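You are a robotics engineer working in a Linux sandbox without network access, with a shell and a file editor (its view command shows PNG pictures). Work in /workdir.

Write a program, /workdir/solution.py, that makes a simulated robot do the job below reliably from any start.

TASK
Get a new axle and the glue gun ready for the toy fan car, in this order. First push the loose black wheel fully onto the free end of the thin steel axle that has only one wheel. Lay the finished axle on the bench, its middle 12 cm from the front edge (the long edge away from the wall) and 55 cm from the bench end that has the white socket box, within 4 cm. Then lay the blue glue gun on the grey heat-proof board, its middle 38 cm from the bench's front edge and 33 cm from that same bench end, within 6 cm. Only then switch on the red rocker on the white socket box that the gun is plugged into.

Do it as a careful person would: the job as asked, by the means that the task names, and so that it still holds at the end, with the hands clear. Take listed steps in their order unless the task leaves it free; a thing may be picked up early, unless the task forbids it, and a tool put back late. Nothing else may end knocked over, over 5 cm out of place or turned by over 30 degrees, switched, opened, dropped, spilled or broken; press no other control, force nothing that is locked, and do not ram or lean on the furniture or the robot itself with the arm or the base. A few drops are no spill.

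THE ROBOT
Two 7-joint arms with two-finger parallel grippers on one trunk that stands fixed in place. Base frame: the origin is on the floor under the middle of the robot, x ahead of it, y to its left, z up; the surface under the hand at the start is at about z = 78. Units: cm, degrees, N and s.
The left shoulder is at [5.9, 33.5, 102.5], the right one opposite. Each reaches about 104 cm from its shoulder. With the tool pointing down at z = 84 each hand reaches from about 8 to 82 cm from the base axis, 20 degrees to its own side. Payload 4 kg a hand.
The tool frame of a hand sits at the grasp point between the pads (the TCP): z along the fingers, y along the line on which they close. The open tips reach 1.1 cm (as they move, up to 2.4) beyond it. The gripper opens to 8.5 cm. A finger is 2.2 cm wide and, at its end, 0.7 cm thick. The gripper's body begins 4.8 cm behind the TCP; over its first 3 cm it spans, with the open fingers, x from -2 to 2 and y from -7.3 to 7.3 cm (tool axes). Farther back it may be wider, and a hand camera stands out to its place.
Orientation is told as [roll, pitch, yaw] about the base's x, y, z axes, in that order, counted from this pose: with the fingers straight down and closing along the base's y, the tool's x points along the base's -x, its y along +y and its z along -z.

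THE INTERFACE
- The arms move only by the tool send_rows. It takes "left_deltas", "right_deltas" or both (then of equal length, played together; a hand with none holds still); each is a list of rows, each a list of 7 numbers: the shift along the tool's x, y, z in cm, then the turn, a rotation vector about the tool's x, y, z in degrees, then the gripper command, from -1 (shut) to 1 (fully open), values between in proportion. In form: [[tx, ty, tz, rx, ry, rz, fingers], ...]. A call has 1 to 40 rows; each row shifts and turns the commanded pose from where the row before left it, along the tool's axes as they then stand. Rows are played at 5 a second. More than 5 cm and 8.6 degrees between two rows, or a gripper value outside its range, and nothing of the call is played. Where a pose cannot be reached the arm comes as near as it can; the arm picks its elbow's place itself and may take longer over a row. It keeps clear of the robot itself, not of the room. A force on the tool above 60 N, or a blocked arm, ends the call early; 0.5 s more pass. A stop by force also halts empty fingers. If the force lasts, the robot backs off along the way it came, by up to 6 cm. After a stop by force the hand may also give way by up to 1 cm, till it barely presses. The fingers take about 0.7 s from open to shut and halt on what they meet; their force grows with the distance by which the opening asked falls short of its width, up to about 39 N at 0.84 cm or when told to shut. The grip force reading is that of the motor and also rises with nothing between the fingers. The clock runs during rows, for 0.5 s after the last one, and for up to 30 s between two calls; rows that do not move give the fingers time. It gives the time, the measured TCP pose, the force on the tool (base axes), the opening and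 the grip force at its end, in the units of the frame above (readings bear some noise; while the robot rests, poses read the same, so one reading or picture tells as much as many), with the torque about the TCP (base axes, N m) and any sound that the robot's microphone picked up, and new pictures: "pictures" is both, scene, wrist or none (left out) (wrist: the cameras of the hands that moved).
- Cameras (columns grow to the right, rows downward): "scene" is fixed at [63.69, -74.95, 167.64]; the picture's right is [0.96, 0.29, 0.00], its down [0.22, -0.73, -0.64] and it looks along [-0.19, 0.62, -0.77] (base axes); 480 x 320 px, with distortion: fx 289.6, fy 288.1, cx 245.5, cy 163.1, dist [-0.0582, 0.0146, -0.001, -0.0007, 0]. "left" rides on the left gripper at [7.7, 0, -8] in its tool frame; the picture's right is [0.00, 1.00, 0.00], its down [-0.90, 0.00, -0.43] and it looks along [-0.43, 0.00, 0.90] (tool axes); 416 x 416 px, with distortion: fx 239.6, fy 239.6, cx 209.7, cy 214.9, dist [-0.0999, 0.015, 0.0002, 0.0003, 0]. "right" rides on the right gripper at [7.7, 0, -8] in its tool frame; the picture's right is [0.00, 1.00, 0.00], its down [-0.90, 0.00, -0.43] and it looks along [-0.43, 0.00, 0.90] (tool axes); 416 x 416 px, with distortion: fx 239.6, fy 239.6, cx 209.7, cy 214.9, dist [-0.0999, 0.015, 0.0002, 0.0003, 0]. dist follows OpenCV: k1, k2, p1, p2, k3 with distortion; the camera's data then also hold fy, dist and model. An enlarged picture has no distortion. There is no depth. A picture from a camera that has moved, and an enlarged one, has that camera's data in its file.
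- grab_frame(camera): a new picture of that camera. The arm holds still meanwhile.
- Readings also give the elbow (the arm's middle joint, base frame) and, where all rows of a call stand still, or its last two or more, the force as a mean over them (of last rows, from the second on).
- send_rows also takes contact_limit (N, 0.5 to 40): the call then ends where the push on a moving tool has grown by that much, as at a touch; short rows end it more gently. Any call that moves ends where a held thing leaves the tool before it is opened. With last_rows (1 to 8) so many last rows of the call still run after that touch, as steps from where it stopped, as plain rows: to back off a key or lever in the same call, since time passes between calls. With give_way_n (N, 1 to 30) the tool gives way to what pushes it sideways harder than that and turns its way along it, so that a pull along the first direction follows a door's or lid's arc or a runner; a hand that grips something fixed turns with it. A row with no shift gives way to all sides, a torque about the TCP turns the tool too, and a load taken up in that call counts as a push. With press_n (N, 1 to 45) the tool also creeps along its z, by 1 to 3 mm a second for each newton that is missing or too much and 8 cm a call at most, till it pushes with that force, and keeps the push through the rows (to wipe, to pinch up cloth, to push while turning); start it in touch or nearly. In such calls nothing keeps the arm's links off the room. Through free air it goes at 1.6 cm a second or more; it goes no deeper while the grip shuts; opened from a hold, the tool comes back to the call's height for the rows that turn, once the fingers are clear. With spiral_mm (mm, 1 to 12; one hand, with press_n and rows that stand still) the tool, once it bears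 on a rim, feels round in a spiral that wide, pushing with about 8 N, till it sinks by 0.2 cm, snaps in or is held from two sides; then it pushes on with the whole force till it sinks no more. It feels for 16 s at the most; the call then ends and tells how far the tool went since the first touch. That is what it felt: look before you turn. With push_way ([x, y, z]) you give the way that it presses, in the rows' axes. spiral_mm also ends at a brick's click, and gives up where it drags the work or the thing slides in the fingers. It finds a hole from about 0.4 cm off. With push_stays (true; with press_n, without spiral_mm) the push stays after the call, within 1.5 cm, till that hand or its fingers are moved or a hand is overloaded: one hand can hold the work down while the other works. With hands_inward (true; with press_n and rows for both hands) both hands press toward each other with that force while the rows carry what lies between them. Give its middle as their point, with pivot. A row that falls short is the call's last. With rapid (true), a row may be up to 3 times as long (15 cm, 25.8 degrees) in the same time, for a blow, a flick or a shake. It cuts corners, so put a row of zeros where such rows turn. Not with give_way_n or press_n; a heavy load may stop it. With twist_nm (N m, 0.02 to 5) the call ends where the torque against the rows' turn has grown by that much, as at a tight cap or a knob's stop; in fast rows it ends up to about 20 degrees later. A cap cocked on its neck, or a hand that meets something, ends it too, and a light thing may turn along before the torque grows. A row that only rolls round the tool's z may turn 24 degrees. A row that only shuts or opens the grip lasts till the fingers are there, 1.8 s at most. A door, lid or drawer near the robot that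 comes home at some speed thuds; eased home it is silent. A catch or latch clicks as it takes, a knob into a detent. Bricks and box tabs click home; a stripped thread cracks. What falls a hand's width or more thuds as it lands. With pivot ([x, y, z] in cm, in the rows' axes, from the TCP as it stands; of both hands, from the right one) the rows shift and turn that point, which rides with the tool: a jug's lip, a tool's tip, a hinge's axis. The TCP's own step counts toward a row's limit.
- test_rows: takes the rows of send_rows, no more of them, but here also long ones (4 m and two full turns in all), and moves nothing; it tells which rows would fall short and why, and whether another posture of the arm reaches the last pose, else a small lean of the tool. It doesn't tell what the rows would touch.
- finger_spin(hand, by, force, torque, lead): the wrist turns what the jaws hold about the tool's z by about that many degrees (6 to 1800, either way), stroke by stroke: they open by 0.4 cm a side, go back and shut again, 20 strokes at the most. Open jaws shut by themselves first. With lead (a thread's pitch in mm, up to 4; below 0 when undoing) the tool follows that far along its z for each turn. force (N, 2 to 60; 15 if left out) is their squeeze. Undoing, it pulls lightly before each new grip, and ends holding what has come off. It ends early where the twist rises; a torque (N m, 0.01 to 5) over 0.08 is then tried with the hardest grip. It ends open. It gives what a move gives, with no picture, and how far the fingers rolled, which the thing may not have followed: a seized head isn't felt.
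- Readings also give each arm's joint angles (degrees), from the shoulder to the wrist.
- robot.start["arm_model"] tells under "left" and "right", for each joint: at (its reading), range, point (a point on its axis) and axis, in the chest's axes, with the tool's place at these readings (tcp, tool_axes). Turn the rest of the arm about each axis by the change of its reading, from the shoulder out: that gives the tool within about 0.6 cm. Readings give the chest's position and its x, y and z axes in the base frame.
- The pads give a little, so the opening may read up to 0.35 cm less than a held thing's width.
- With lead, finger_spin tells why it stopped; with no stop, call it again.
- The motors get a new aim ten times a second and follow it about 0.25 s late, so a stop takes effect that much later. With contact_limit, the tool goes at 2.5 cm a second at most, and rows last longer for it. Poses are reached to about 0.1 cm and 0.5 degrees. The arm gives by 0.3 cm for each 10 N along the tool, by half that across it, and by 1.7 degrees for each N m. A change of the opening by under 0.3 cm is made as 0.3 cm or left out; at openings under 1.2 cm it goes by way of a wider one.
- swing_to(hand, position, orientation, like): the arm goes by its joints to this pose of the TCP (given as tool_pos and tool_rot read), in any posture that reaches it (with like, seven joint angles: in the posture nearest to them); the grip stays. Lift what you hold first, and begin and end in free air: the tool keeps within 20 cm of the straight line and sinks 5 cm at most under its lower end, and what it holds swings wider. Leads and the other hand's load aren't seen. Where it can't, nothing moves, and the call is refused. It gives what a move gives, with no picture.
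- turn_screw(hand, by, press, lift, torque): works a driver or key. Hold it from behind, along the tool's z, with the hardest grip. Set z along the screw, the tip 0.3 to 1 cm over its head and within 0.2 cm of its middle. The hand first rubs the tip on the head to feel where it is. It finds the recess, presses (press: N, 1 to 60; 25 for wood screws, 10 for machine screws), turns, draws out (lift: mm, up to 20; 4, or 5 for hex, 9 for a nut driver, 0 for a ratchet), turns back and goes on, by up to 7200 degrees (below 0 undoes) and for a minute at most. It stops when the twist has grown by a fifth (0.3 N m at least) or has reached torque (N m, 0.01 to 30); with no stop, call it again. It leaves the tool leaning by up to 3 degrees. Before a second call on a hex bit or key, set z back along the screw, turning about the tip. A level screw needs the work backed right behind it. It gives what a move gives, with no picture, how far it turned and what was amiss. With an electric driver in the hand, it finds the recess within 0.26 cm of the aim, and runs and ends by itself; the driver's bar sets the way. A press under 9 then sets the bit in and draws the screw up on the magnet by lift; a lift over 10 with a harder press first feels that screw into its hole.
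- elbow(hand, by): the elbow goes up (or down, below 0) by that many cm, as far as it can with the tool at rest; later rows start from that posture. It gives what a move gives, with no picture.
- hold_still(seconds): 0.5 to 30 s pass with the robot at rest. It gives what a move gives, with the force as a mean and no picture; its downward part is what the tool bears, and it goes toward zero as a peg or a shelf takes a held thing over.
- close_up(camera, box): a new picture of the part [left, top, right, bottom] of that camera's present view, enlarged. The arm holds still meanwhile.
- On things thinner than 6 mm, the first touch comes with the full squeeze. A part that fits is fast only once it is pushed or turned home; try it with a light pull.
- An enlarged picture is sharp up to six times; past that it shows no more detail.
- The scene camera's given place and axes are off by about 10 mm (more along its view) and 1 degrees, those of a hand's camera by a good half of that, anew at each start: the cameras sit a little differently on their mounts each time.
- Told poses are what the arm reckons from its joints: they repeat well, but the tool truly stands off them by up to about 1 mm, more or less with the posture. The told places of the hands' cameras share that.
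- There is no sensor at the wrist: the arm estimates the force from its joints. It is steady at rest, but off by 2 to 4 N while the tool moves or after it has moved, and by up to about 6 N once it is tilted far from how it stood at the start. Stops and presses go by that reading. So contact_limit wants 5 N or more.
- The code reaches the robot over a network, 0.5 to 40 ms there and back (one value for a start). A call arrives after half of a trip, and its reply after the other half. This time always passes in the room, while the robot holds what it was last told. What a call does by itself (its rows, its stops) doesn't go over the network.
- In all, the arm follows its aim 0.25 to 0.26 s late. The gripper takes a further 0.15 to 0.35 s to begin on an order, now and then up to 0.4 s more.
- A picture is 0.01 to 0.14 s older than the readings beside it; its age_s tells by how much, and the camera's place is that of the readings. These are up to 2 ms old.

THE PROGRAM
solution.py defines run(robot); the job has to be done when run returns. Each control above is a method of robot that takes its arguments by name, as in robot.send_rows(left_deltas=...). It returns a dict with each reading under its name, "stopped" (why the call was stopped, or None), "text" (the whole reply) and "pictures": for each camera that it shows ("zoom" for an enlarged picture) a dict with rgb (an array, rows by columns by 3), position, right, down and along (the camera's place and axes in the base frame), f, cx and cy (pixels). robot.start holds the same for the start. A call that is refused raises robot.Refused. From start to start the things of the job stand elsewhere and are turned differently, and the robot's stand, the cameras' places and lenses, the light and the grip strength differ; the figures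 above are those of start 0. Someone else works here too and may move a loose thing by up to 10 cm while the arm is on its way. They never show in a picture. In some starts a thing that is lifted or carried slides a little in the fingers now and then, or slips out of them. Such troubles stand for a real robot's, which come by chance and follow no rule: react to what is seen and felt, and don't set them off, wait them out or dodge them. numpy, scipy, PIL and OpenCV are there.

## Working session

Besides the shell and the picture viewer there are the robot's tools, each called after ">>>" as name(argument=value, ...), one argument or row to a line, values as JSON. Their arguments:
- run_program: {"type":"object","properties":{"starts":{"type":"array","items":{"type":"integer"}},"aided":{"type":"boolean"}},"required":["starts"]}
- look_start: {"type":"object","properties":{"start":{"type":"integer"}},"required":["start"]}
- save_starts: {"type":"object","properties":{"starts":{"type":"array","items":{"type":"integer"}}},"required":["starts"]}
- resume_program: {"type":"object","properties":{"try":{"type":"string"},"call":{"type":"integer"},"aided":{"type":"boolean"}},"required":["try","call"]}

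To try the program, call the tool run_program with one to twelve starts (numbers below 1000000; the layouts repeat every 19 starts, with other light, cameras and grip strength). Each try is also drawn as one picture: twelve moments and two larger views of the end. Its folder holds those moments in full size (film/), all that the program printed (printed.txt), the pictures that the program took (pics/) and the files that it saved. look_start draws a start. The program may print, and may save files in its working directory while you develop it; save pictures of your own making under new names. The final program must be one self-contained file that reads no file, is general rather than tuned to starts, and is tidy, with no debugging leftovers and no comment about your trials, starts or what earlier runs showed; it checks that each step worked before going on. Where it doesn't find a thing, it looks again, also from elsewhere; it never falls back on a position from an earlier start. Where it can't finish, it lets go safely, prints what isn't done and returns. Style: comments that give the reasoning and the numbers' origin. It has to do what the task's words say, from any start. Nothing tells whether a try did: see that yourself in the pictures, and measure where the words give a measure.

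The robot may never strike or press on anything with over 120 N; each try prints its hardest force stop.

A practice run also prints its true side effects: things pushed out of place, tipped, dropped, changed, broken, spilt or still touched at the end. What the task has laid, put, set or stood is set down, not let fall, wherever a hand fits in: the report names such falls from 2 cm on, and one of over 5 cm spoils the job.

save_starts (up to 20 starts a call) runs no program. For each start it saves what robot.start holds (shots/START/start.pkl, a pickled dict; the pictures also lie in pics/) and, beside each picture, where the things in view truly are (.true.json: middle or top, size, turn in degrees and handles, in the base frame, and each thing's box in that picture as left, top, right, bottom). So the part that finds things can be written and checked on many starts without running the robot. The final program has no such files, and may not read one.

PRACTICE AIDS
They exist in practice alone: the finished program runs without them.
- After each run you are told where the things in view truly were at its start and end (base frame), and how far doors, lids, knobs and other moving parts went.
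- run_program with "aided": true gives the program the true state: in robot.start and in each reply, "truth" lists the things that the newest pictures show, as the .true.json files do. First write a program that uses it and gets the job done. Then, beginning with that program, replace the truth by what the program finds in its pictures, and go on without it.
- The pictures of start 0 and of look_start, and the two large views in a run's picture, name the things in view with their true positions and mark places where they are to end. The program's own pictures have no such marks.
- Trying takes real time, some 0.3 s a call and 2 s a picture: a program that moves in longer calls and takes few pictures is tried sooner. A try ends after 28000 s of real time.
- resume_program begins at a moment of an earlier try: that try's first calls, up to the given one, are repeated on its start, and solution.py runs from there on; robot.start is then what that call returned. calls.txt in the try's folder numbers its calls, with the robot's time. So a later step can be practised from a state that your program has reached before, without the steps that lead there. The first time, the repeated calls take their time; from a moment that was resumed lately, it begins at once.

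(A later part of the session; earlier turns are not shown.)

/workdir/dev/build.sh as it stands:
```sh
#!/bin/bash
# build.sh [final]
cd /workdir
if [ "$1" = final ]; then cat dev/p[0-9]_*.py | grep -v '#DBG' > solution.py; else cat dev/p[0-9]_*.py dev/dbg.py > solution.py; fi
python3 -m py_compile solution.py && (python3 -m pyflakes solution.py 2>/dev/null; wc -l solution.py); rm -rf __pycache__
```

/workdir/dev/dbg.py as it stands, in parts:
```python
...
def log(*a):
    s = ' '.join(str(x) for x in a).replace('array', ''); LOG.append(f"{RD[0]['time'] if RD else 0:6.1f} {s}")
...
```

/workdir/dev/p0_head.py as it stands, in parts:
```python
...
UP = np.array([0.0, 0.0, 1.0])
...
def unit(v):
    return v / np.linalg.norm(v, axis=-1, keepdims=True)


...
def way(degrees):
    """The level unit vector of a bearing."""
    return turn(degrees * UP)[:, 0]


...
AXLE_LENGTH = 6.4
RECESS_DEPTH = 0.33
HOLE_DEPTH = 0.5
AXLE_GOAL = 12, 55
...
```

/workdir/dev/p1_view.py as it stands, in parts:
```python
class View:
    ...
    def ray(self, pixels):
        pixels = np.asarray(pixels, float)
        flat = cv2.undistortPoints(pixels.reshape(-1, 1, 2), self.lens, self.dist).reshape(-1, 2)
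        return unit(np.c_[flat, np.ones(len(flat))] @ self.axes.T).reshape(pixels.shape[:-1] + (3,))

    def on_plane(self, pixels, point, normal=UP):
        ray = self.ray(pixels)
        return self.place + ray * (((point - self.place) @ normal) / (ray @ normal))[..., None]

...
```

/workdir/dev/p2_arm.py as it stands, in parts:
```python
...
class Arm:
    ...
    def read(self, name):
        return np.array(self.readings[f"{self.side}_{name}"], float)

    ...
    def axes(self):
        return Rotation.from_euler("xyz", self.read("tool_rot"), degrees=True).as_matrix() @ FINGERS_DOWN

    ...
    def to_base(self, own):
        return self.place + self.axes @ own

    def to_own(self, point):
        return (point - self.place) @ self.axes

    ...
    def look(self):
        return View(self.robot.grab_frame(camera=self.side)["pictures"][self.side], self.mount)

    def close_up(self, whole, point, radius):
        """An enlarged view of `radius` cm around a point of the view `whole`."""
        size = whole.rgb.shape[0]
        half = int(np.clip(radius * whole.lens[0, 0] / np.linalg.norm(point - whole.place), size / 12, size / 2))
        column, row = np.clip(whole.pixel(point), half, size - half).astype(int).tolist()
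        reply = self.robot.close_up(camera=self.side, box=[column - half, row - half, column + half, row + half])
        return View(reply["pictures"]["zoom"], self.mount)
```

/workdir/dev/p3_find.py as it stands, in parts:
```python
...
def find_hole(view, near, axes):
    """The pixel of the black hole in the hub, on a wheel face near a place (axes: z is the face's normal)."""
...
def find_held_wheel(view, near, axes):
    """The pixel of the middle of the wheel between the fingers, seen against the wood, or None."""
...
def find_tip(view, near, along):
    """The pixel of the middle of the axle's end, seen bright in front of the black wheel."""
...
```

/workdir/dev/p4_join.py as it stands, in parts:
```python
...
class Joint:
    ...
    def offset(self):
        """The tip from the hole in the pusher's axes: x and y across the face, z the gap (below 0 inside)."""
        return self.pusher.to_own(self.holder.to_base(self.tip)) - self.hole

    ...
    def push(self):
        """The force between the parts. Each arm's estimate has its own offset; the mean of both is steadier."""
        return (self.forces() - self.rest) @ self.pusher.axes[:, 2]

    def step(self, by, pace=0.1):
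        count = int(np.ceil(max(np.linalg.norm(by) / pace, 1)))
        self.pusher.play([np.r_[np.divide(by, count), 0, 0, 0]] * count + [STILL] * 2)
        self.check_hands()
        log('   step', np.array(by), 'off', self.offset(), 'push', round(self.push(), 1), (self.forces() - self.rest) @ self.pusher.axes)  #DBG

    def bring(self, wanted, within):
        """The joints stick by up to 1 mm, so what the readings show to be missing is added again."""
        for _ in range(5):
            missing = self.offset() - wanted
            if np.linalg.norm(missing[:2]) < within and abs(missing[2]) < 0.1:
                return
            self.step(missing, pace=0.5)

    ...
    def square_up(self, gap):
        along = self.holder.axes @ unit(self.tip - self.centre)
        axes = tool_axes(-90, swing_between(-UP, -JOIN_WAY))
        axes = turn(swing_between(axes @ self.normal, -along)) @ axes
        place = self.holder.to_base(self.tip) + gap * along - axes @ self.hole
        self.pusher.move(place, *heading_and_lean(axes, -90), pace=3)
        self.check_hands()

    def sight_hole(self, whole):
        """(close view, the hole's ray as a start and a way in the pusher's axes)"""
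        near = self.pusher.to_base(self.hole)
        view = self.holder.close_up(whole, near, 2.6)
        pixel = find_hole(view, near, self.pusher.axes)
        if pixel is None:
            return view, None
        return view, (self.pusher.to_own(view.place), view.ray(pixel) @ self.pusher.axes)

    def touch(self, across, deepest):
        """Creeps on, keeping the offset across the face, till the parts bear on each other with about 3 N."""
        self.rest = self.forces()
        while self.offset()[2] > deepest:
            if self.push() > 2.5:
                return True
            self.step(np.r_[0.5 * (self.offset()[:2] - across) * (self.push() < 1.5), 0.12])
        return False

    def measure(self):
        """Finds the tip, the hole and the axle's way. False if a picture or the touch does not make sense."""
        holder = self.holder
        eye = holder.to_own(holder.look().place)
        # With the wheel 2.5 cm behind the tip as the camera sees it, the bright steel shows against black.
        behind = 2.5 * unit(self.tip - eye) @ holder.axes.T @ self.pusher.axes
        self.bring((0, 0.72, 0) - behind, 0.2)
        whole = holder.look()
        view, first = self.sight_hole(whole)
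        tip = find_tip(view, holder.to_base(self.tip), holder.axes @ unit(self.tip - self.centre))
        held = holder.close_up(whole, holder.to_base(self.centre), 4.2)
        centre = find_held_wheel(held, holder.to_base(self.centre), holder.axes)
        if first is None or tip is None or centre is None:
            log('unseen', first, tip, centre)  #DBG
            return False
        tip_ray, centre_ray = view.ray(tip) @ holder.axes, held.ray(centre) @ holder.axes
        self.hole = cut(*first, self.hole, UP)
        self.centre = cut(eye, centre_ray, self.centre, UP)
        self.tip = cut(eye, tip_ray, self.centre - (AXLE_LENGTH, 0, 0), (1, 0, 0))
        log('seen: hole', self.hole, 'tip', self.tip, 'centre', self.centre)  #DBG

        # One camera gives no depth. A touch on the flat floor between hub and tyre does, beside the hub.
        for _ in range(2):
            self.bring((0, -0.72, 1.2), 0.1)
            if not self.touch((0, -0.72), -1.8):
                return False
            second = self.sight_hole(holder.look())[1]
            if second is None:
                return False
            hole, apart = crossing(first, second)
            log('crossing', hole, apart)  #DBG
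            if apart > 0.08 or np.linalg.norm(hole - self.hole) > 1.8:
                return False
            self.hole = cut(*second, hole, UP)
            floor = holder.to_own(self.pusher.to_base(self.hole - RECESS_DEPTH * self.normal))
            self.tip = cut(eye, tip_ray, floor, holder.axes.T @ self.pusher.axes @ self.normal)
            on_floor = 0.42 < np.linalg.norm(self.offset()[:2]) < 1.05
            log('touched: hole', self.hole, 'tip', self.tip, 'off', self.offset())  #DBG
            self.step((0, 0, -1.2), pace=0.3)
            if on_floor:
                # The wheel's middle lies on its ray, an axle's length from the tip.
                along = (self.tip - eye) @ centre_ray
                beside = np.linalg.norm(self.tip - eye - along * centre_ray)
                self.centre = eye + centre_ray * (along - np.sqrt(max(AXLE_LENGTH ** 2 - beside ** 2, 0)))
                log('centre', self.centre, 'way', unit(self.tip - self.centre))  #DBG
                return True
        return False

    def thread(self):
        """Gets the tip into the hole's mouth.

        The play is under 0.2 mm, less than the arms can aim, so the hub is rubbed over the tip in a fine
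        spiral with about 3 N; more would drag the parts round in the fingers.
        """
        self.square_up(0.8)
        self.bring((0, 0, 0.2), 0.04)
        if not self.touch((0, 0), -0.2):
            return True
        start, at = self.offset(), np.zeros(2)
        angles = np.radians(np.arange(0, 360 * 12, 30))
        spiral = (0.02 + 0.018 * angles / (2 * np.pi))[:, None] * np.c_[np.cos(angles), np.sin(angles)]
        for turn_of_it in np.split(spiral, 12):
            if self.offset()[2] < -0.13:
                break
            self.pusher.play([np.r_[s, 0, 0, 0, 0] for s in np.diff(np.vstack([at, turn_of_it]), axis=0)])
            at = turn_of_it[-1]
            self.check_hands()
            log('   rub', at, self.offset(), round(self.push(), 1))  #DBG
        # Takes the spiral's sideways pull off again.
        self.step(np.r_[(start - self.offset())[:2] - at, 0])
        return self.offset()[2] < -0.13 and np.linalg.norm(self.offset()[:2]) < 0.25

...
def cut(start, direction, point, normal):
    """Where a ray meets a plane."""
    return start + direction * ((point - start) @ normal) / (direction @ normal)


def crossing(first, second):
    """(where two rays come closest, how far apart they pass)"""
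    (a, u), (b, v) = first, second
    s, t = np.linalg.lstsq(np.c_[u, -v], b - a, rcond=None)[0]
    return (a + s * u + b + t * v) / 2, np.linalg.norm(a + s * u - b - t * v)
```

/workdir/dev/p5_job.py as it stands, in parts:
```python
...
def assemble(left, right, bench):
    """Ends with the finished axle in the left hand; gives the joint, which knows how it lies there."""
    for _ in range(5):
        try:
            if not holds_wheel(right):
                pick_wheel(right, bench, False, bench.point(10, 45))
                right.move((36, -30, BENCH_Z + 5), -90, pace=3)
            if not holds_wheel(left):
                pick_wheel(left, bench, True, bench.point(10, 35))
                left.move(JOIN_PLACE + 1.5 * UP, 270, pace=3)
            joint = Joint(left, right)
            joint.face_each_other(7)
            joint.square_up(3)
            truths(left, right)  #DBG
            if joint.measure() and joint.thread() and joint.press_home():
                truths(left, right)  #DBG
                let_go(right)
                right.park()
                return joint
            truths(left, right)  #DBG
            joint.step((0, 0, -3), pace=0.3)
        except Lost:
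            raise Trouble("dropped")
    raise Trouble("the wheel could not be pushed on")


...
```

```bash
cd /workdir; head -95 runs/015_start0/log.txt | cut -c1-200; wc -l dev/p*.py
```

```text
   6.9 pic 0 l
   8.9 pic 1 l
  19.3 pic 2 l
  24.7 pic 3 l
  24.7 mount [ 0.18 -0.08 -0.19 -0.2   0.37 -0.38]
  24.7 bench [21.09 40.32 78.  ] -0.5 [64.39 25.03 81.6 ]
  31.6 pic 4 r
  33.6 pic 5 r
  44.1 pic 6 r
  49.5 pic 7 r
  49.5 mount [ 0.03  0.02  0.47 -0.25  0.22 -0.69]
  55.6 pic 8 r
  55.6 pic 9 rz
  61.0 pic 10 r
  61.0 pic 11 rz
  61.0 wheel [29.07 -6.92 78.5 ] (([29.11, -6.86, 78.5 ]), ([0., 0., 1.]), False)
  74.2 pic 12 l
  74.2 pic 13 lz
  76.9 pic 14 l
  76.9 pic 15 lz
  76.9 wheel [31.81  5.11 79.8 ] (([31.76,  5.11, 79.8 ]), ([1.  , 0.01, 0.  ]), True)
 106.2   TRUE big wheel set [-2.98  0.07  1.27] yaw -180.0 tilt 68 hand lean [-21.9   -0.22   0.  ] [ 52.  32.  29. 122. -66.  38. -62.]
 106.2   TRUE big pull-off wheel [-0.07 -0.05  1.87] yaw -95.0 tilt 68 hand lean [68.1  0.2 -0. ] [-50.  76. -61. 130. -30.  13. 132.]
 106.2 pic 16 l
 108.0    step [-1.32 -0.63  0.96] off [1.35 0.66 2.  ] push -0.6 [-0.15  0.25 -0.64]
 108.0 pic 17 l
 108.0 pic 18 lz
 108.0 pic 19 lz
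 108.0 seen: hole [-0.15 -0.13  2.45] tip [-6.19 -0.02  1.28] centre [0.21 0.   1.3 ]
 110.2    step [1.53 1.49 1.01] off [-0.01 -0.74  1.24] push -0.5 [-0.09  0.9  -0.5 ]
 111.5    step [-0.01 -0.01  0.12] off [-0.06 -0.68  1.15] push -0.0 [ 0.09  0.05 -0.04]
 112.9    step [-0.03  0.02  0.12] off [ 0.03 -0.77  0.97] push 1.0 [0.24 0.55 0.98]
 114.2    step [ 0.01 -0.03  0.12] off [-0.02 -0.73  0.89] push 0.5 [-0.51 -0.5   0.48]
 115.6    step [-0.01 -0.    0.12] off [ 0.04 -0.7   0.77] push 0.6 [0.02 0.1  0.58]
 116.9    step [0.02 0.01 0.12] off [-0.02 -0.78  0.67] push 0.8 [ 0.16 -0.3   0.8 ]
 118.2    step [-0.01 -0.03  0.12] off [-0.04 -0.74  0.58] push 0.9 [ 0.02 -0.7   0.86]
 119.6    step [-0.02 -0.01  0.12] off [ 0.02 -0.69  0.44] push 1.2 [ 0.42 -0.45  1.18]
 120.9    step [0.01 0.01 0.12] off [-0.02 -0.71  0.34] push 0.3 [ 0.38 -0.95  0.28]
 122.3    step [-0.01  0.    0.12] off [-0.05 -0.69  0.21] push 0.4 [ 0.05 -0.4   0.41]
 123.6    step [-0.02  0.01  0.12] off [-0.01 -0.77  0.09] push 0.7 [-0.26 -0.65  0.7 ]
 125.0    step [-0.01 -0.03  0.12] off [-0.04 -0.76  0.07] push 3.2 [ 0.31 -1.34  3.22]
 125.0 pic 20 l
 125.0 pic 21 lz
 125.0 crossing [ 0.1  -0.11  2.84] 0.01583450840018376
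 125.0 touched: hole [ 0.09 -0.11  2.84] tip [-6.21 -0.02  1.29] off [-0.29 -0.78 -0.33]
 126.9    step [ 0.   0.  -1.2] off [-0.23 -0.75  0.71] push 0.3 [0.7  0.2  0.26]
 126.9 centre [0.19 0.   1.32] way [-1.   -0.   -0.01]
 129.2    step [-0.02  0.01  0.59] off [-0.02  0.01  0.28] push 0.6 [-0.11 -0.8   0.64]
 130.5    step [-0.01  0.    0.12] off [0.02 0.03 0.12] push 0.0 [ 0.38 -0.15  0.01]
 131.8    step [0.01 0.01 0.12] off [-0.02 -0.02  0.02] push 0.2 [0.12 0.15 0.17]
 133.2    step [-0.01 -0.01  0.12] off [ 0.03 -0.04 -0.14] push 0.1 [-0.14 -0.3   0.06]
 134.5    step [ 0.02 -0.02  0.12] off [ 0.01 -0.   -0.22] push 0.1 [-0.28  0.25  0.11]
 136.3    step [0.  0.  0.4] off [-0.02  0.02 -0.29] push 3.2 [-0.33 -0.21  3.16]
 138.0    step [0.  0.  0.4] off [-0.03  0.05 -0.34] push 6.8 [-0.28 -0.72  6.82]
 139.8    step [0.  0.  0.4] off [-0.01  0.05 -0.3 ] push 10.3 [ 1.23  0.58 10.25]
 141.5    step [0.  0.  0.4] off [-0.02  0.   -0.35] push 13.3 [ 0.15  1.04 13.29]
 143.3    step [0.  0.  0.4] off [-0.05  0.01 -0.33] push 18.9 [ 1.08  0.74 18.92]
 145.0    step [0.  0.  0.4] off [-0.03  0.03 -0.32] push 22.8 [ 1.59  0.58 22.77]
 146.8    step [0.   0.   0.34] off [-0.05  0.04 -0.33] push 25.7 [ 1.49  0.8  25.67]
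 148.1    step [0.   0.   0.11] off [-0.1   0.05 -0.34] push 26.0 [ 1.96  0.8  26.04]
 150.2    step [ 0.   0.  -0.6] off [-0.13  0.02 -0.36] push 20.6 [ 1.94  0.88 20.56]
 152.4    step [ 0.   0.  -0.6] off [-0.11  0.04 -0.35] push 16.4 [ 0.77 -0.02 16.38]
 154.5    step [ 0.   0.  -0.6] off [-0.14  0.02 -0.33] push 9.4 [ 0.6  -0.31  9.37]
 156.7    step [ 0.   0.  -0.6] off [-0.12  0.04 -0.35] push 4.4 [-0.29 -0.36  4.44]
 158.8    step [ 0.   0.  -0.6] off [-0.06 -0.06 -0.12] push 0.2 [-0.19  0.1   0.19]
 160.8    step [ 0.    0.   -0.41] off [-0.06 -0.02  0.29] push -0.6 [-0.44 -1.05 -0.57]
 160.8   TRUE big wheel set [-2.96  0.02  1.24] yaw -180.0 tilt 67 hand lean [-22.1    0.23   0.  ] [ 52.  32.  29. 122. -66.  38. -62.]
 160.8   TRUE big pull-off wheel [-0.15 -0.1   1.82] yaw -93.0 tilt 68 hand lean [67.8  -0.08  0.  ] [-46.  80. -63. 130. -27.   7. 130.]
 163.8    step [ 0  0 -3] off [ 0.   -0.09  3.38] push 0.4 [-0.88 -0.26  0.36]
 167.0   TRUE big wheel set [-2.97  0.02  1.22] yaw -180.0 tilt 67 hand lean [-21.9   -0.24   0.  ] [ 52.  32.  29. 122. -66.  38. -62.]
 167.0   TRUE big pull-off wheel [-0.07 -0.08  1.83] yaw -94.0 tilt 68 hand lean [68.3   0.09 -0.  ] [-50.  77. -62. 130. -29.  13. 132.]
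 167.0 pic 22 l
 168.8    step [-1.38 -0.73  0.92] off [1.3  0.7  2.03] push 0.7 [-0.53 -0.85  0.7 ]
 168.8 pic 23 l
 168.8 pic 24 lz
 168.8 pic 25 lz
 168.8 seen: hole [-0.12 -0.09  2.45] tip [-6.36  0.04  1.24] centre [0.04 0.02 1.3 ]
 171.0    step [1.48 1.55 0.87] off [-0.02 -0.73  1.27] push -0.7 [-0.23 -0.25 -0.71]
 172.3    step [-0.01 -0.    0.12] off [ 0.04 -0.7   1.14] push 0.9 [0.19 0.1  0.89]
 173.7    step [0.02 0.01 0.12] off [ 0.   -0.7   1.01] push 0.9 [-0.68 -0.05  0.86]
 175.0    step [0.   0.01 0.12] off [-0.05 -0.75  0.92] push 1.4 [-0.68  0.25  1.4 ]
 176.3    step [-0.03 -0.01  0.12] off [ 0.06 -0.7   0.78] push 0.1 [-0.37  0.2   0.15]
 177.7    step [0.03 0.01 0.12] off [ 0.01 -0.76  0.66] push 0.3 [-0.31 -0.7   0.29]
 179.0    step [ 0.   -0.02  0.12] off [-0.03 -0.72  0.56] push 0.5 [0.27 0.25 0.54]
 180.4    step [-0.01  0.    0.12] off [ 0.05 -0.72  0.42] push 1.2 [-0.71  0.1   1.2 ]
 181.7    step [0.02 0.   0.12] off [ 0.   -0.7   0.33] push 0.5 [-0.22  0.35  0.52]
 183.1    step [0.   0.01 0.12] off [-0.04 -0.77  0.2 ] push 1.4 [-0.08  0.45  1.43]
 184.4    step [-0.02 -0.02  0.12] off [ 0.03 -0.74  0.06] push 1.2 [-0.64  0.1   1.22]
 185.8    step [ 0.01 -0.01  0.12] off [-0.01 -0.73 -0.04] push 0.6 [-0.46  0.45  0.61]
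 187.1    step [-0.01 -0.    0.12] off [-0.05 -0.71 -0.09] push 0.9 [-0.55 -0.15  0.92]
 188.4    step [-0.02  0.01  0.12] off [-0.02 -0.7  -0.11] push 2.8 [-0.51 -0.5   2.79]
 188.4 pic 26 l
 188.4 pic 27 lz
 188.4 crossing [ 0.08 -0.07  2.76] 0.004046979214923938
 188.4 touched: hole [ 0.08 -0.07  2.76] tip [-6.26  0.04  1.18] off [-0.16 -0.71 -0.33]
   72 dev/p0_head.py
  126 dev/p1_view.py
  116 dev/p2_arm.py
  285 dev/p3_find.py
  188 dev/p4_join.py
  296 dev/p5_job.py
 1083 total
```

```bash
cd /workdir && python3 - <<'E'
s=open('dev/p4_join.py').read()
a=s.index('    def sight_hole('); b=s.index('    def touch(')
s=s[:a]+'''    def sight_hole(self, whole):
        """Updates where the hole lies on the wheel's face; gives the close view, or None if it is not seen."""
        near = self.pusher.to_base(self.hole)
        view = self.holder.close_up(whole, near, 2.6)
        pixel = find_hole(view, near, self.pusher.axes)
        if pixel is None:
            return None
        self.hole = self.pusher.to_own(view.on_plane(pixel, near, self.pusher.axes @ self.normal))
        return view

'''+s[b:]
a=s.index('    def measure('); b=s.index('    def thread(')
s=s[:a]+'''    def measure(self):
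        """Finds the tip, the hole and the axle's way. False if a picture or the touch does not make sense."""
        holder = self.holder
        whole = holder.look()
        eye = holder.to_own(whole.place)
        view = holder.close_up(whole, holder.to_base(self.centre), 4.2)
        pixel = find_held_wheel(view, holder.to_base(self.centre), holder.axes)
        if pixel is None:
            log('held wheel unseen')  #DBG
            return False
        centre_ray = view.ray(pixel) @ holder.axes
        slid = cut(eye, centre_ray, self.centre, UP) - self.centre
        self.centre, self.tip = self.centre + slid, self.tip + slid

        # With the wheel 2.5 cm behind the tip as the camera sees it, the bright steel shows against black.
        behind = 2.5 * unit(self.tip - eye) @ holder.axes.T @ self.pusher.axes
        self.square_up(3)
        self.bring(BESIDE_HOLE - behind, 0.2)
        view = self.sight_hole(holder.look())
        pixel = view and find_tip(view, holder.to_base(self.tip), holder.axes @ unit(self.tip - self.centre))
        if pixel is None:
            log('unseen', view)  #DBG
            return False
        tip_ray = view.ray(pixel) @ holder.axes
        self.tip = cut(eye, tip_ray, self.tip, (1, 0, 0))
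        log('seen: hole', self.hole, 'tip', self.tip, 'centre', self.centre)  #DBG

        # One camera gives no depth, but a tip that touches the face lies in one plane with the hole.
        self.bring(BESIDE_HOLE + 1.2 * UP, 0.1)
        if not self.touch(BESIDE_HOLE, -2.0) or not self.sight_hole(holder.look()):
            return False
        self.tip = cut(eye, tip_ray, holder.to_own(self.pusher.to_base(self.hole)),
                       holder.axes.T @ self.pusher.axes @ self.normal)
        # The held wheel's middle lies on its ray, an axle's length from the tip.
        along = (self.tip - eye) @ centre_ray
        beside = np.linalg.norm(self.tip - eye - along * centre_ray)
        self.centre = eye + centre_ray * (along - np.sqrt(max(AXLE_LENGTH ** 2 - beside ** 2, 0)))
        log('touched: hole', self.hole, 'tip', self.tip, 'off', self.offset(), 'centre', self.centre, 'way', unit(self.tip - self.centre))  #DBG
        on_face = np.linalg.norm(self.offset()) < 1.6
        self.step((0, 0, -0.9), pace=0.3)
        return on_face

'''+s[b:]
s=s.replace("self.step(np.r_[0.5 * (self.offset()[:2] - across) * (self.push() < 1.5), 0.12])","self.step(np.r_[0.3 * (self.offset() - across)[:2] * (self.push() < 1.5), 0.12])")
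s=s.replace("self.touch((0, 0), -0.2)","self.touch(np.zeros(3), -0.2)")
s=s[:s.index('\n\ndef crossing(')]
open('dev/p4_join.py','w').write(s)
s=open('dev/p0_head.py').read().replace('RECESS_DEPTH = 0.33\n','BESIDE_HOLE = np.array([0.0, -0.55, 0.0])\n'); open('dev/p0_head.py','w').write(s)
s=open('dev/p5_job.py').read().replace("            joint.square_up(3)\n",""); open('dev/p5_job.py','w').write(s)
E
dev/build.sh
```

```text
1102 solution.py
```

>>> run_program(
  starts=[0,3],
  aided=true,
)

```text
start 0: the program ran to its end; ended at 530 s after 337 calls; force stops 0; side effects: wheel set is still touched; wheel set/wheel is still touched; picture: runs/016_start0/film.png
truly, at the start (base frame, cm): big wheel set middle [34.8, 5.0, 79.8], turned -90.0 degrees; bench front strip top [34.0, -35.0, 78.0], turned -90.0 degrees; hot glue gun middle [75.0, -30.2, 79.3], turned -39.0 degrees; grey heat-proof board top [59.0, 7.0, 78.0], turned -90.0 degrees; red socket switch middle [64.4, 25.0, 81.3], turned to -11.0 degrees (shut -11.0, open 11.0); lolly stick offcut middle [52.5, 18.0, 78.1], turned -40.0 degrees; offcut tin middle [53.5, 31.0, 79.4], turned -84.0 degrees; lolly stick offcut middle [54.5, 29.5, 78.2], turned -120.0 degrees; big pull-off wheel middle [29.0, -7.0, 78.5], turned -90.0 degrees; lolly stick offcut middle [52.2, 33.0, 78.2], turned -70.0 degrees; lolly stick offcut middle [55.0, 32.5, 78.2], turned -85.0 degrees; glue gun plug middle [72.0, 24.3, 82.4], turned 0.0 degrees
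truly, at the end (base frame, cm): big wheel set middle [37.0, -0.5, 83.4], turned -179.0 degrees; bench front strip top [34.0, -35.0, 78.0], turned -90.0 degrees; hot glue gun middle [75.0, -30.2, 79.3], turned -39.0 degrees; grey heat-proof board top [59.0, 7.0, 78.0], turned -90.0 degrees; red socket switch middle [64.4, 25.0, 81.3], turned to -11.0 degrees (shut -11.0, open 11.0); big pull-off wheel middle [36.9, -6.7, 85.6], turned -94.0 degrees; lolly stick offcut middle [52.5, 18.0, 78.1], turned -40.0 degrees; wired rocker switch middle [57.7, -28.2, 78.7], turned -151.0 degrees; battery clip middle [55.3, -35.1, 80.6], turned -139.0 degrees; offcut tin middle [53.5, 31.0, 79.4], turned -84.0 degrees; front car wheels middle [55.4, -36.3, 79.4], turned to -0.1 degrees (shut 0.0, open 360.0); loaded glue stick middle [65.5, -30.0, 79.4], slid to 0.0 (shut 0.0, open 7.4); fan car middle [57.4, -38.3, 82.0], turned -139.0 degrees; rear car wheels middle [58.4, -38.9, 79.8], turned to -0.1 degrees (shut 0.0, open 360.0); glue stick tray middle [77.5, -2.5, 78.9], turned -90.0 degrees; pink car propeller middle [61.0, -40.9, 83.1], turned to -0.0 degrees (shut 0.0, open 360.0)
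truly, parts that move: red socket switch turns from -11 (shut) to 11 (open) degrees: -11 at the start, -11 to -11 on the way, -11 at the end; front car wheels turns from 0 (shut) to 360 (open) degrees: -0.1 at the start, -0.1 to -0.1 on the way, -0.1 at the end; wired switch rocker turns from -12 (shut) to 12 (open) degrees: -12 at the start, -12 to -12 on the way, -12 at the end; pink car propeller turns from 0 (shut) to 360 (open) degrees: -0 at the start, -0 to -0 on the way, -0 at the end; rear car wheels turns from 0 (shut) to 360 (open) degrees: -0.1 at the start, -0.1 to -0.1 on the way, -0.1 at the end; loaded glue stick slides from 0 (shut) to 74 (open) mm: 0 at the start, 0 to 0 on the way, 0 at the end; glue gun trigger turns from 0 (shut) to 26 (open) degrees: -0 at the start, -0 to -0 on the way, -0 at the end
Not done: the wheel could not be pushed on

start 3: the program ran to its end; ended at 294 s after 151 calls; force stops 0; side effects: none; picture: runs/016_start3/film.png
truly, at the start (base frame, cm): big wheel set middle [39.8, 10.0, 79.8], turned -90.0 degrees; bench front strip top [39.0, -30.0, 78.0], turned -90.0 degrees; hot glue gun middle [77.0, -19.9, 79.3], turned 179.0 degrees; grey heat-proof board top [64.0, 12.0, 78.0], turned -90.0 degrees; red socket switch middle [69.4, 30.0, 81.3], turned to -11.0 degrees (shut -11.0, open 11.0); big pull-off wheel middle [34.0, -2.0, 78.5], turned -90.0 degrees; battery clip middle [60.2, -30.1, 80.6], turned -139.0 degrees; wired switch rocker middle [62.6, -23.0, 79.3], turned to -12.0 degrees (shut -12.0, open 12.0); lolly stick offcut middle [57.5, 23.0, 78.1], turned -40.0 degrees; wired rocker switch middle [62.7, -23.2, 78.7], turned -151.0 degrees; red motor wire middle [63.7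, -28.4, 81.0]; front car wheels middle [60.4, -31.3, 79.4], turned to -0.1 degrees (shut 0.0, open 360.0); fan car middle [62.4, -33.3, 82.0], turned -139.0 degrees; offcut tin middle [58.5, 36.0, 79.4], turned -84.0 degrees; lolly stick offcut middle [59.5, 34.4, 78.2], turned -120.0 degrees; lolly stick offcut middle [57.2, 37.9, 78.2], turned -70.0 degrees
truly, at the end (base frame, cm): big wheel set middle [38.2, -9.7, 79.8], turned -180.0 degrees; bench front strip top [39.0, -30.0, 78.0], turned -90.0 degrees; hot glue gun middle [64.1, 12.1, 79.3], turned 118.0 degrees; grey heat-proof board top [64.0, 12.0, 78.0], turned -90.0 degrees; red socket switch middle [69.4, 30.0, 81.3], turned to 10.9 degrees (shut -11.0, open 11.0); big pull-off wheel middle [38.2, -13.1, 79.8], turned -180.0 degrees; lolly stick middle [40.0, -50.0, 78.1], turned -90.0 degrees; lolly stick middle [45.0, -50.0, 78.1], turned -90.0 degrees; battery clip middle [60.2, -30.1, 80.6], turned -139.0 degrees; lolly stick offcut middle [57.2, 37.9, 78.2], turned -70.0 degrees; offcut tin middle [58.5, 36.0, 79.4], turned -84.0 degrees; black and grey motor wire middle [62.8, -29.9, 82.8]; front car wheels middle [60.4, -31.3, 79.4], turned to -0.1 degrees (shut 0.0, open 360.0); fan car middle [62.4, -33.3, 82.0], turned -139.0 degrees; lolly stick offcut middle [57.5, 23.0, 78.1], turned -40.0 degrees; lolly stick offcut middle [59.5, 34.4, 78.2], turned -120.0 degrees
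truly, parts that move: red socket switch turns from -11 (shut) to 11 (open) degrees: -11 at the start, -11 to 10.9 on the way, 10.9 at the end; wired switch rocker turns from -12 (shut) to 12 (open) degrees: -12 at the start, -12 to -12 on the way, -12 at the end; front car wheels turns from 0 (shut) to 360 (open) degrees: -0.1 at the start, -0.1 to -0.1 on the way, -0.1 at the end; pink car propeller turns from 0 (shut) to 360 (open) degrees: -0 at the start, -0 to -0 on the way, -0 at the end; rear car wheels turns from 0 (shut) to 360 (open) degrees: -0.1 at the start, -0.1 to -0.1 on the way, -0.1 at the end; glue gun wire stand turns from -18 (shut) to 50 (open) degrees: 0 at the start, 0 to 2.9 on the way, 2.9 at the end; glue gun trigger turns from 0 (shut) to 26 (open) degrees: -0 at the start, -0 to -0 on the way, -0 at the end; loaded glue stick slides from 0 (shut) to 74 (open) mm: 0 at the start, 0 to 0 on the way, 0 at the end
```

```bash
cd /workdir; for d in runs/016_*; do echo == $d; grep -v ' pic ' $d/log.txt | cut -c1-190 | head -75; done
```

```text
== runs/016_start0
  24.7 mount [ 0.18 -0.09 -0.18 -0.22  0.37 -0.36]
  24.7 bench [21.09 40.32 78.  ] -0.5 [64.39 25.03 81.6 ]
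  50.3 mount [-0.01  0.03  0.38 -0.24  0.27 -0.67]
  62.3 wheel [29.04 -6.93 78.5 ] (([29.09, -6.88, 78.5 ]), ([0., 0., 1.]), False)
  78.5 wheel [31.82  5.12 79.8 ] (([31.72,  5.09, 79.8 ]), ([1., 0., 0.]), True)
 105.8   TRUE big wheel set [-3.04 -0.    0.48] yaw -179.0 tilt 70 hand lean [-22.1    0.04   0.  ] [ 52.  32.  28. 122. -66.  38. -62.]
 105.8   TRUE big pull-off wheel [-0.1  -0.09  1.79] yaw -92.0 tilt 68 hand lean [68.2  -0.19  0.  ] [-55.  72. -60. 129. -28.  21. 132.]
 108.6    step [-1.28  0.54  0.95] off [ 1.26 -0.59  2.15] push -0.5 [-0.97  0.85 -0.52]
 108.6 seen: hole [-0.1  -0.09  2.45] tip [-7.38  0.    1.27] centre [-0.98 -0.01  1.3 ]
 110.5    step [1.39 0.06 0.95] off [-0.   -0.52  1.12] push -0.1 [ 0.14  1.05 -0.05]
 111.9    step [-0.    0.01  0.12] off [-0.04 -0.52  1.01] push -0.2 [-0.41 -0.25 -0.21]
 113.2    step [-0.01  0.01  0.12] off [ 0.02 -0.51  0.9 ] push -0.5 [-0.37 -0.5  -0.5 ]
 114.6    step [0.01 0.01 0.12] off [-0.03 -0.57  0.78] push 0.3 [-0.11 -0.05  0.26]
 115.9    step [-0.01 -0.01  0.12] off [-0.03 -0.58  0.63] push -0.3 [-0.34 -0.45 -0.3 ]
 117.3    step [-0.01 -0.01  0.12] off [ 0.04 -0.51  0.5 ] push 0.5 [-0.67 -0.15  0.49]
 118.6    step [0.01 0.01 0.12] off [ 0.   -0.58  0.39] push 0.6 [-0.67 -0.3   0.6 ]
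 120.0    step [ 0.   -0.01  0.12] off [-0.05 -0.56  0.31] push -0.3 [-0.63 -0.65 -0.34]
 121.3    step [-0.01 -0.    0.12] off [ 0.02 -0.53  0.18] push -0.1 [-1.18 -0.05 -0.11]
 122.6    step [0.01 0.01 0.12] off [-0.07 -0.59  0.08] push -0.7 [-0.89  0.   -0.72]
 124.0    step [-0.02 -0.01  0.12] off [ 0.01 -0.54 -0.07] push 0.1 [-0.99 -0.15  0.08]
 125.3    step [0.   0.   0.12] off [ 0.02 -0.53 -0.21] push -0.6 [-0.45 -0.4  -0.57]
 126.7    step [0.01 0.01 0.12] off [-0.03 -0.61 -0.32] push -0.6 [-0.18  0.   -0.57]
 128.0    step [-0.01 -0.02  0.12] off [ 0.   -0.54 -0.45] push 0.1 [-0.86 -0.3   0.14]
 129.4    step [0.   0.   0.12] off [-0.02 -0.53 -0.54] push -0.1 [-1.23 -0.6  -0.1 ]
 130.7    step [-0.01  0.01  0.12] off [ 0.03 -0.51 -0.68] push 0.0 [-0.52 -0.6   0.05]
 132.1    step [0.01 0.01 0.12] off [-0.02 -0.57 -0.77] push 0.2 [-0.69 -0.85  0.17]
 133.4    step [-0.   -0.    0.12] off [ 0.03 -0.53 -0.91] push 0.3 [-1.1  -0.75  0.34]
 134.8    step [0.01 0.01 0.12] off [-0.01 -0.58 -1.02] push 0.8 [ 0.1  -0.8   0.77]
 136.1    step [-0.   -0.01  0.12] off [ 0.04 -0.57 -1.15] push 0.2 [-0.84 -0.35  0.18]
 137.4    step [ 0.01 -0.    0.12] off [-0.02 -0.52 -1.22] push 0.9 [-0.59 -1.    0.94]
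 138.8    step [-0.01  0.01  0.12] off [-0.04 -0.5  -1.35] push -0.0 [-0.38 -0.65 -0.01]
 140.1    step [-0.01  0.01  0.12] off [ 0.02 -0.59 -1.51] push 0.4 [-0.39 -1.4   0.37]
 141.5    step [ 0.01 -0.01  0.12] off [-0.01 -0.58 -1.52] push 1.3 [-0.33 -2.16  1.31]
 142.8    step [-0.   -0.01  0.12] off [ 0.02 -0.57 -1.52] push 3.5 [-0.25 -2.02  3.49]
 142.8 touched: hole [ 0.19 -0.13  2.45] tip [-5.85  0.02  0.34] off [ 0.66 -0.53 -0.  ] centre [ 0.52  0.02 -0.27] way [-1.  -0.   0.1]
 144.5    step [ 0.   0.  -0.9] off [ 0.66 -0.46  0.64] push 0.8 [-0.42 -0.25  0.82]
 147.0    step [-0.06 -0.03  0.59] off [0.05 0.   0.28] push 0.2 [-0.38 -1.35  0.16]
 148.2    step [0.05 0.   0.08] off [0.01 0.03 0.2 ] push -0.4 [-0.64 -0.75 -0.38]
 149.5    step [0.   0.01 0.12] off [-0.02  0.03  0.07] push 0.7 [-0.15  0.05  0.72]
 150.8    step [-0.01  0.01  0.12] off [-0.04 -0.02  0.05] push 2.2 [0.28 0.19 2.16]
 152.2    step [-0.   -0.    0.12] off [-0.03 -0.01  0.04] push 3.5 [ 0.22 -1.11  3.53]
 155.1    rub [ 0.03 -0.02] [-0.03 -0.02  0.01] 4.0
 158.1    rub [ 0.05 -0.03] [-0.03 -0.01  0.01] 4.0
 161.0    rub [ 0.06 -0.04] [-0.06 -0.01  0.  ] 3.4
 164.0    rub [ 0.08 -0.05] [-0.06 -0.01  0.  ] 3.8
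 166.9    rub [ 0.09 -0.05] [ 0.02 -0.01  0.03] 3.8
 169.9    rub [ 0.11 -0.06] [ 0.02 -0.    0.04] 3.9
 172.8    rub [ 0.13 -0.07] [ 0.08 -0.04  0.01] 5.0
 175.8    rub [ 0.14 -0.08] [ 0.04 -0.04  0.01] 3.4
 178.7    rub [ 0.16 -0.09] [-0.01  0.08  0.02] 5.0
 181.7    rub [ 0.17 -0.1 ] [-0.01  0.03  0.02] 4.1
 184.6    rub [ 0.19 -0.11] [-0.09  0.1   0.02] 4.7
 187.6    rub [ 0.2  -0.12] [-0.1   0.08  0.03] 3.7
 188.9    step [-0.13  0.02  0.  ] off [-0.06  0.09 -0.  ] push 3.6 [ 0.5  -0.76  3.61]
 188.9   TRUE big wheel set [-3.04  0.01  0.47] yaw -179.0 tilt 70 hand lean [-21.9   -0.14   0.  ] [ 52.  32.  28. 122. -66.  37. -62.]
 188.9   TRUE big pull-off wheel [-0.07 -0.04  1.31] yaw -94.0 tilt 73 hand lean [73.3  -0.08  0.  ] [-47.  88. -64. 129. -24.   7. 131.]
 191.9    step [ 0  0 -3] off [-0.07  0.06  2.8 ] push 0.1 [0.19 0.25 0.1 ]
 194.0   TRUE big wheel set [-3.02  0.01  0.5 ] yaw -179.0 tilt 70 hand lean [-21.9   -0.14   0.  ] [ 52.  32.  28. 122. -66.  37. -62.]
 194.0   TRUE big pull-off wheel [-0.15 -0.05  1.35] yaw -92.0 tilt 68 hand lean [68.4   0.05 -0.  ] [-55.  72. -60. 129. -26.  22. 130.]
 197.0    step [-1.22  0.48  0.83] off [ 1.27 -0.47  2.16] push 0.0 [-1.12  0.55  0.02]
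 197.0 seen: hole [ 0.15 -0.12  2.45] tip [-7.39 -0.01  1.22] centre [-0.99 -0.01  1.3 ]
 199.0    step [1.19 0.2  0.96] off [-0.06 -0.61  1.2 ] push -0.0 [ 0.47  0.2  -0.03]
 200.3    step [-0.02 -0.02  0.12] off [ 0.01 -0.56  1.04] push -0.4 [-0.01  0.45 -0.43]
 201.7    step [ 0.   -0.    0.12] off [-0.03 -0.52  0.97] push -0.1 [-0.42  0.25 -0.1 ]
 203.0    step [-0.01  0.01  0.12] off [ 0.04 -0.57  0.81] push -0.3 [-1.08  0.55 -0.26]
 204.4    step [ 0.01 -0.01  0.12] off [-0.02 -0.54  0.73] push 0.0 [-0.74  0.15  0.03]
 205.7    step [-0.01  0.    0.12] off [-0.05 -0.56  0.63] push -0.2 [-0.14  0.6  -0.21]
 207.1    step [-0.01 -0.    0.12] off [ 0.   -0.53  0.49] push -0.1 [-0.91 -0.8  -0.11]
 208.4    step [0.   0.01 0.12] off [-0.03 -0.62  0.37] push -0.2 [-0.5  -0.   -0.17]
 209.7    step [-0.01 -0.02  0.12] off [ 0.01 -0.56  0.26] push 0.5 [-0.28 -0.15  0.49]
 211.1    step [ 0.   -0.    0.12] off [-0.04 -0.51  0.16] push 0.6 [ 0.04 -0.25  0.63]
 212.4    step [-0.01  0.01  0.12] off [ 0.01 -0.58 -0.  ] push 0.6 [-0.42 -0.25  0.55]
 213.8    step [ 0.   -0.01  0.12] off [ 0.07 -0.57 -0.13] push -0.5 [-0.37 -0.4  -0.5 ]
 215.1    step [ 0.02 -0.01  0.12] off [ 0.05 -0.53 -0.22] push -1.0 [-0.51 -0.05 -0.98]
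 216.5    step [0.01 0.01 0.12] off [ 0.   -0.59 -0.33] push -0.6 [-0.02  0.3  -0.59]
== runs/016_start3
  23.5 mount [-0.12  0.18  0.74  0.09 -0.45  0.16]
  23.5 bench [25.67 44.92 78.  ] 0.5 [69.32 30.06 81.6 ]
  49.1 mount [-0.02 -0.36  1.22 -0.33 -0.42  0.35]
  60.6 wheel [33.96 -1.94 78.5 ] (([33.95, -1.95, 78.5 ]), ([0., 0., 1.]), False)
  77.2 wheel [36.81  9.95 79.8 ] (([36.76,  9.98, 79.8 ]), ([1.  , 0.01, 0.  ]), True)
 104.3   TRUE big wheel set [-2.98  0.05  0.87] yaw -180.0 tilt 70 hand lean [-21.7   0.1   0. ] [ 60.  34.  40. 122. -70.  44. -59.]
 104.3   TRUE big pull-off wheel [-0.16  0.11  2.  ] yaw -91.0 tilt 68 hand lean [68.5  -0.07  0.  ] [-55.  72. -60. 129. -27.  21. 131.]
 107.2    step [-1.21  0.52  0.84] off [ 1.25 -0.56  2.16] push 0.2 [-0.07 -0.65  0.24]
 107.2 seen: hole [-0.15  0.06  2.45] tip [-7.02 -0.02  1.34] centre [-0.62  0.01  1.3 ]
 109.1    step [ 1.35 -0.1   0.96] off [ 0.02 -0.54  1.23] push 0.9 [ 0.33 -1.15  0.94]
 110.4    step [0.   0.   0.12] off [-0.02 -0.56  1.11] push -0.2 [-0.21  0.2  -0.24]
 111.7    step [-0.01 -0.    0.12] off [-0.02 -0.57  0.93] push -0.4 [ 0.04  0.3  -0.44]
 113.0    step [-0.01 -0.01  0.12] off [ 0.03 -0.54  0.81] push -0.5 [-0.19  0.5  -0.46]
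 114.4    step [0.01 0.   0.12] off [-0.   -0.51  0.75] push -0.8 [-0.07  0.8  -0.83]
 115.7    step [-0.    0.01  0.12] off [ 0.04 -0.6   0.58] push -0.4 [ 0.1   0.7  -0.41]
 117.0    step [ 0.01 -0.02  0.12] off [ 0.   -0.58  0.49] push -0.4 [ 0.05  0.75 -0.4 ]
 118.3    step [ 0.   -0.01  0.12] off [-0.03 -0.57  0.37] push -0.5 [ 0.17  0.65 -0.5 ]
 119.6    step [-0.01 -0.01  0.12] off [-0.05 -0.55  0.27] push -0.5 [-0.    0.65 -0.54]
 121.0    step [-0.01 -0.    0.12] off [ 0.01 -0.53  0.13] push -0.5 [ 0.08  0.6  -0.46]
 122.3    step [0.   0.01 0.12] off [-0.05 -0.6   0.02] push -0.2 [ 0.03  0.8  -0.17]
 123.6    step [-0.01 -0.01  0.12] off [-0.01 -0.56 -0.12] push -0.2 [ 0.15  0.65 -0.16]
 124.9    step [-0.   -0.    0.12] off [ 0.02 -0.56 -0.25] push -0.0 [ 0.04  0.6  -0.02]
 126.2    step [ 0.01 -0.    0.12] off [ 0.02 -0.56 -0.34] push 0.2 [0.18 0.5  0.2 ]
 127.5    step [ 0.01 -0.    0.12] off [ 0.06 -0.53 -0.48] push 0.3 [-0.14  0.5   0.33]
 128.9    step [0.02 0.01 0.12] off [ 0.01 -0.59 -0.57] push 0.2 [-0.02  0.4   0.22]
 130.2    step [ 0.   -0.01  0.12] off [-0.02 -0.57 -0.58] push 1.5 [0.66 0.15 1.51]
 131.5    step [-0.   -0.    0.12] off [ 0.01 -0.6  -0.58] push 2.8 [ 0.38 -0.42  2.81]
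 131.5 touched: hole [-0.16  0.08  2.45] tip [-6.44 -0.03  0.99] off [ 0.37 -0.64 -0.  ] centre [-0.04 -0.01  0.66] way [-1.   -0.    0.05]
 133.1    step [ 0.   0.  -0.9] off [ 0.39 -0.61  0.65] push -1.5 [-0.19  1.01 -1.54]
 135.3    step [-0.03  0.06  0.6 ] off [0.   0.   0.22] push -0.4 [-0.3   1.6  -0.42]
 136.7    step [0.   0.   0.12] off [-0.01 -0.01  0.1 ] push -0.0 [-0.02  0.05 -0.05]
 138.0    step [-0.   -0.    0.12] off [ 0.01  0.03 -0.01] push 0.7 [0.23 0.15 0.66]
 139.3    step [0.   0.01 0.12] off [-0.    0.02 -0.  ] push 2.6 [0.04 0.1  2.58]
 142.2    rub [ 0.03 -0.02] [0.   0.02 0.  ] 2.7
 145.1    rub [ 0.05 -0.03] [0.   0.02 0.  ] 2.7
 148.1    rub [ 0.06 -0.04] [ 0.02 -0.03  0.01] 1.2
 151.0    rub [ 0.08 -0.05] [0.03 0.06 0.02] 2.6
 153.9    rub [ 0.09 -0.05] [0.04 0.06 0.  ] 2.1
 156.8    rub [ 0.11 -0.06] [ 0.08  0.04 -0.  ] 2.7
 159.7    rub [ 0.13 -0.07] [0.04 0.09 0.01] 3.6
 162.7    rub [ 0.14 -0.08] [0.07 0.09 0.  ] 2.5
 165.6    rub [ 0.16 -0.09] [ 0.14  0.03 -0.  ] 3.6
 168.5    rub [ 0.17 -0.1 ] [ 0.03 -0.01 -0.17] 1.5
 170.0    step [-0.21  0.13  0.  ] off [ 0.05 -0.06 -0.2 ] push 0.2 [ 0.19 -2.75  0.24]
 171.7    step [0.  0.  0.4] off [ 0.06 -0.01 -0.38] push 1.8 [-0.33 -3.46  1.79]
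 173.4    step [0.  0.  0.4] off [ 0.03 -0.04 -0.41] push 5.8 [-0.12 -1.87  5.75]
 175.2    step [0.  0.  0.4] off [ 0.07 -0.03 -0.37] push 10.2 [-0.48 -2.7  10.21]
 176.9    step [0.  0.  0.4] off [ 0.08 -0.01 -0.41] push 14.2 [-0.99 -1.4  14.25]
 178.6    ! right ['heard: snap']
 178.6    step [0.  0.  0.4] off [ 0.05 -0.04 -0.53] push 17.4 [ 0.33 -2.74 17.44]
 180.3    step [0.  0.  0.4] off [ 0.07 -0.02 -0.51] push 21.3 [ 0.66 -2.9  21.29]
 182.0    step [0.  0.  0.4] off [ 0.04 -0.06 -0.5 ] push 26.2 [ 0.29 -1.98 26.2 ]
 184.2    step [ 0.   0.  -0.6] off [ 0.06 -0.05 -0.5 ] push 19.7 [ 0.42 -2.48 19.74]
 186.3    step [ 0.   0.  -0.6] off [ 0.02 -0.03 -0.52] push 13.5 [ 0.56 -2.   13.46]
 188.4    step [ 0.   0.  -0.6] off [ 0.07 -0.01 -0.52] push 7.4 [-0.27 -2.02  7.44]
 190.5    step [ 0.   0.  -0.6] off [ 0.05 -0.05 -0.51] push 0.3 [-1.07 -1.95  0.26]
 192.4    step [ 0.    0.   -0.42] off [ 0.04 -0.01 -0.51] push -5.1 [-1.88 -2.44 -5.12]
 194.2    step [0.  0.  0.4] off [ 0.04 -0.05 -0.51] push 0.2 [ 0.7  -2.    0.17]
 194.2   TRUE big wheel set [-2.95  0.02  0.97] yaw -180.0 tilt 70 hand lean [-21.8  -0.    0. ] [ 60.  34.  39. 122. -70.  44. -59.]
 194.2   TRUE big pull-off wheel [-0.18  0.08  2.01] yaw -90.0 tilt 70 hand lean [70.9  -0.25  0.  ] [-47.  85. -64. 130. -24.   6. 129.]
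 208.1    ! left ["stopped in row 15 (left hand): the force on the tool changed by as much as was asked; the commanded pose now lies on the row's line, as far along as the tool got"]
 208.1 laid [0.02 0.04 0.19] stopped in row 15 (left hand): the force on the tool changed by as much as was asked; the commanded pose now lies on the row's line, as far along as the tool got
 212.4 axle ([([38.15, -6.74, 79.8 ]), ([ 38.2, -13.1,  79.8])], 6.364012254480714)
 235.5 gun [ 77.17 -19.52  79.6 ] 179.635512280039 (([ 76.98, -19.61,  79.6 ]), 179.9039981987418, 1) -90.364487719961 [ 1.25 -7.9   0.  ]
 242.3 rest -60 0 -149.9711330537189 [ 0.66 -1.14  0.  ]
 254.3    ! right ["stopped in row 17 (right hand): the force on the tool changed by as much as was asked; the commanded pose now lies on the row's line, as far along as the tool got"]
 254.3 gun set [0.07 0.14 0.04] 2.53 stopped in row 17 (right hand): the force on the tool changed by as much as was asked; the commanded pose now lies on the row's line, as far along as the
 260.1 gun lies [0.25 0.02 1.6 ]
 282.0    ! left ['heard: click', "stopped in row 20 (left hand): the force on the tool changed by as much as was asked; the commanded pose now lies on the row's line, as far along as the to
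 282.0 pressed [69.36 28.9  84.04] [69.4 30.  81.6] [-0. -1. -0.] ['heard: click']
```

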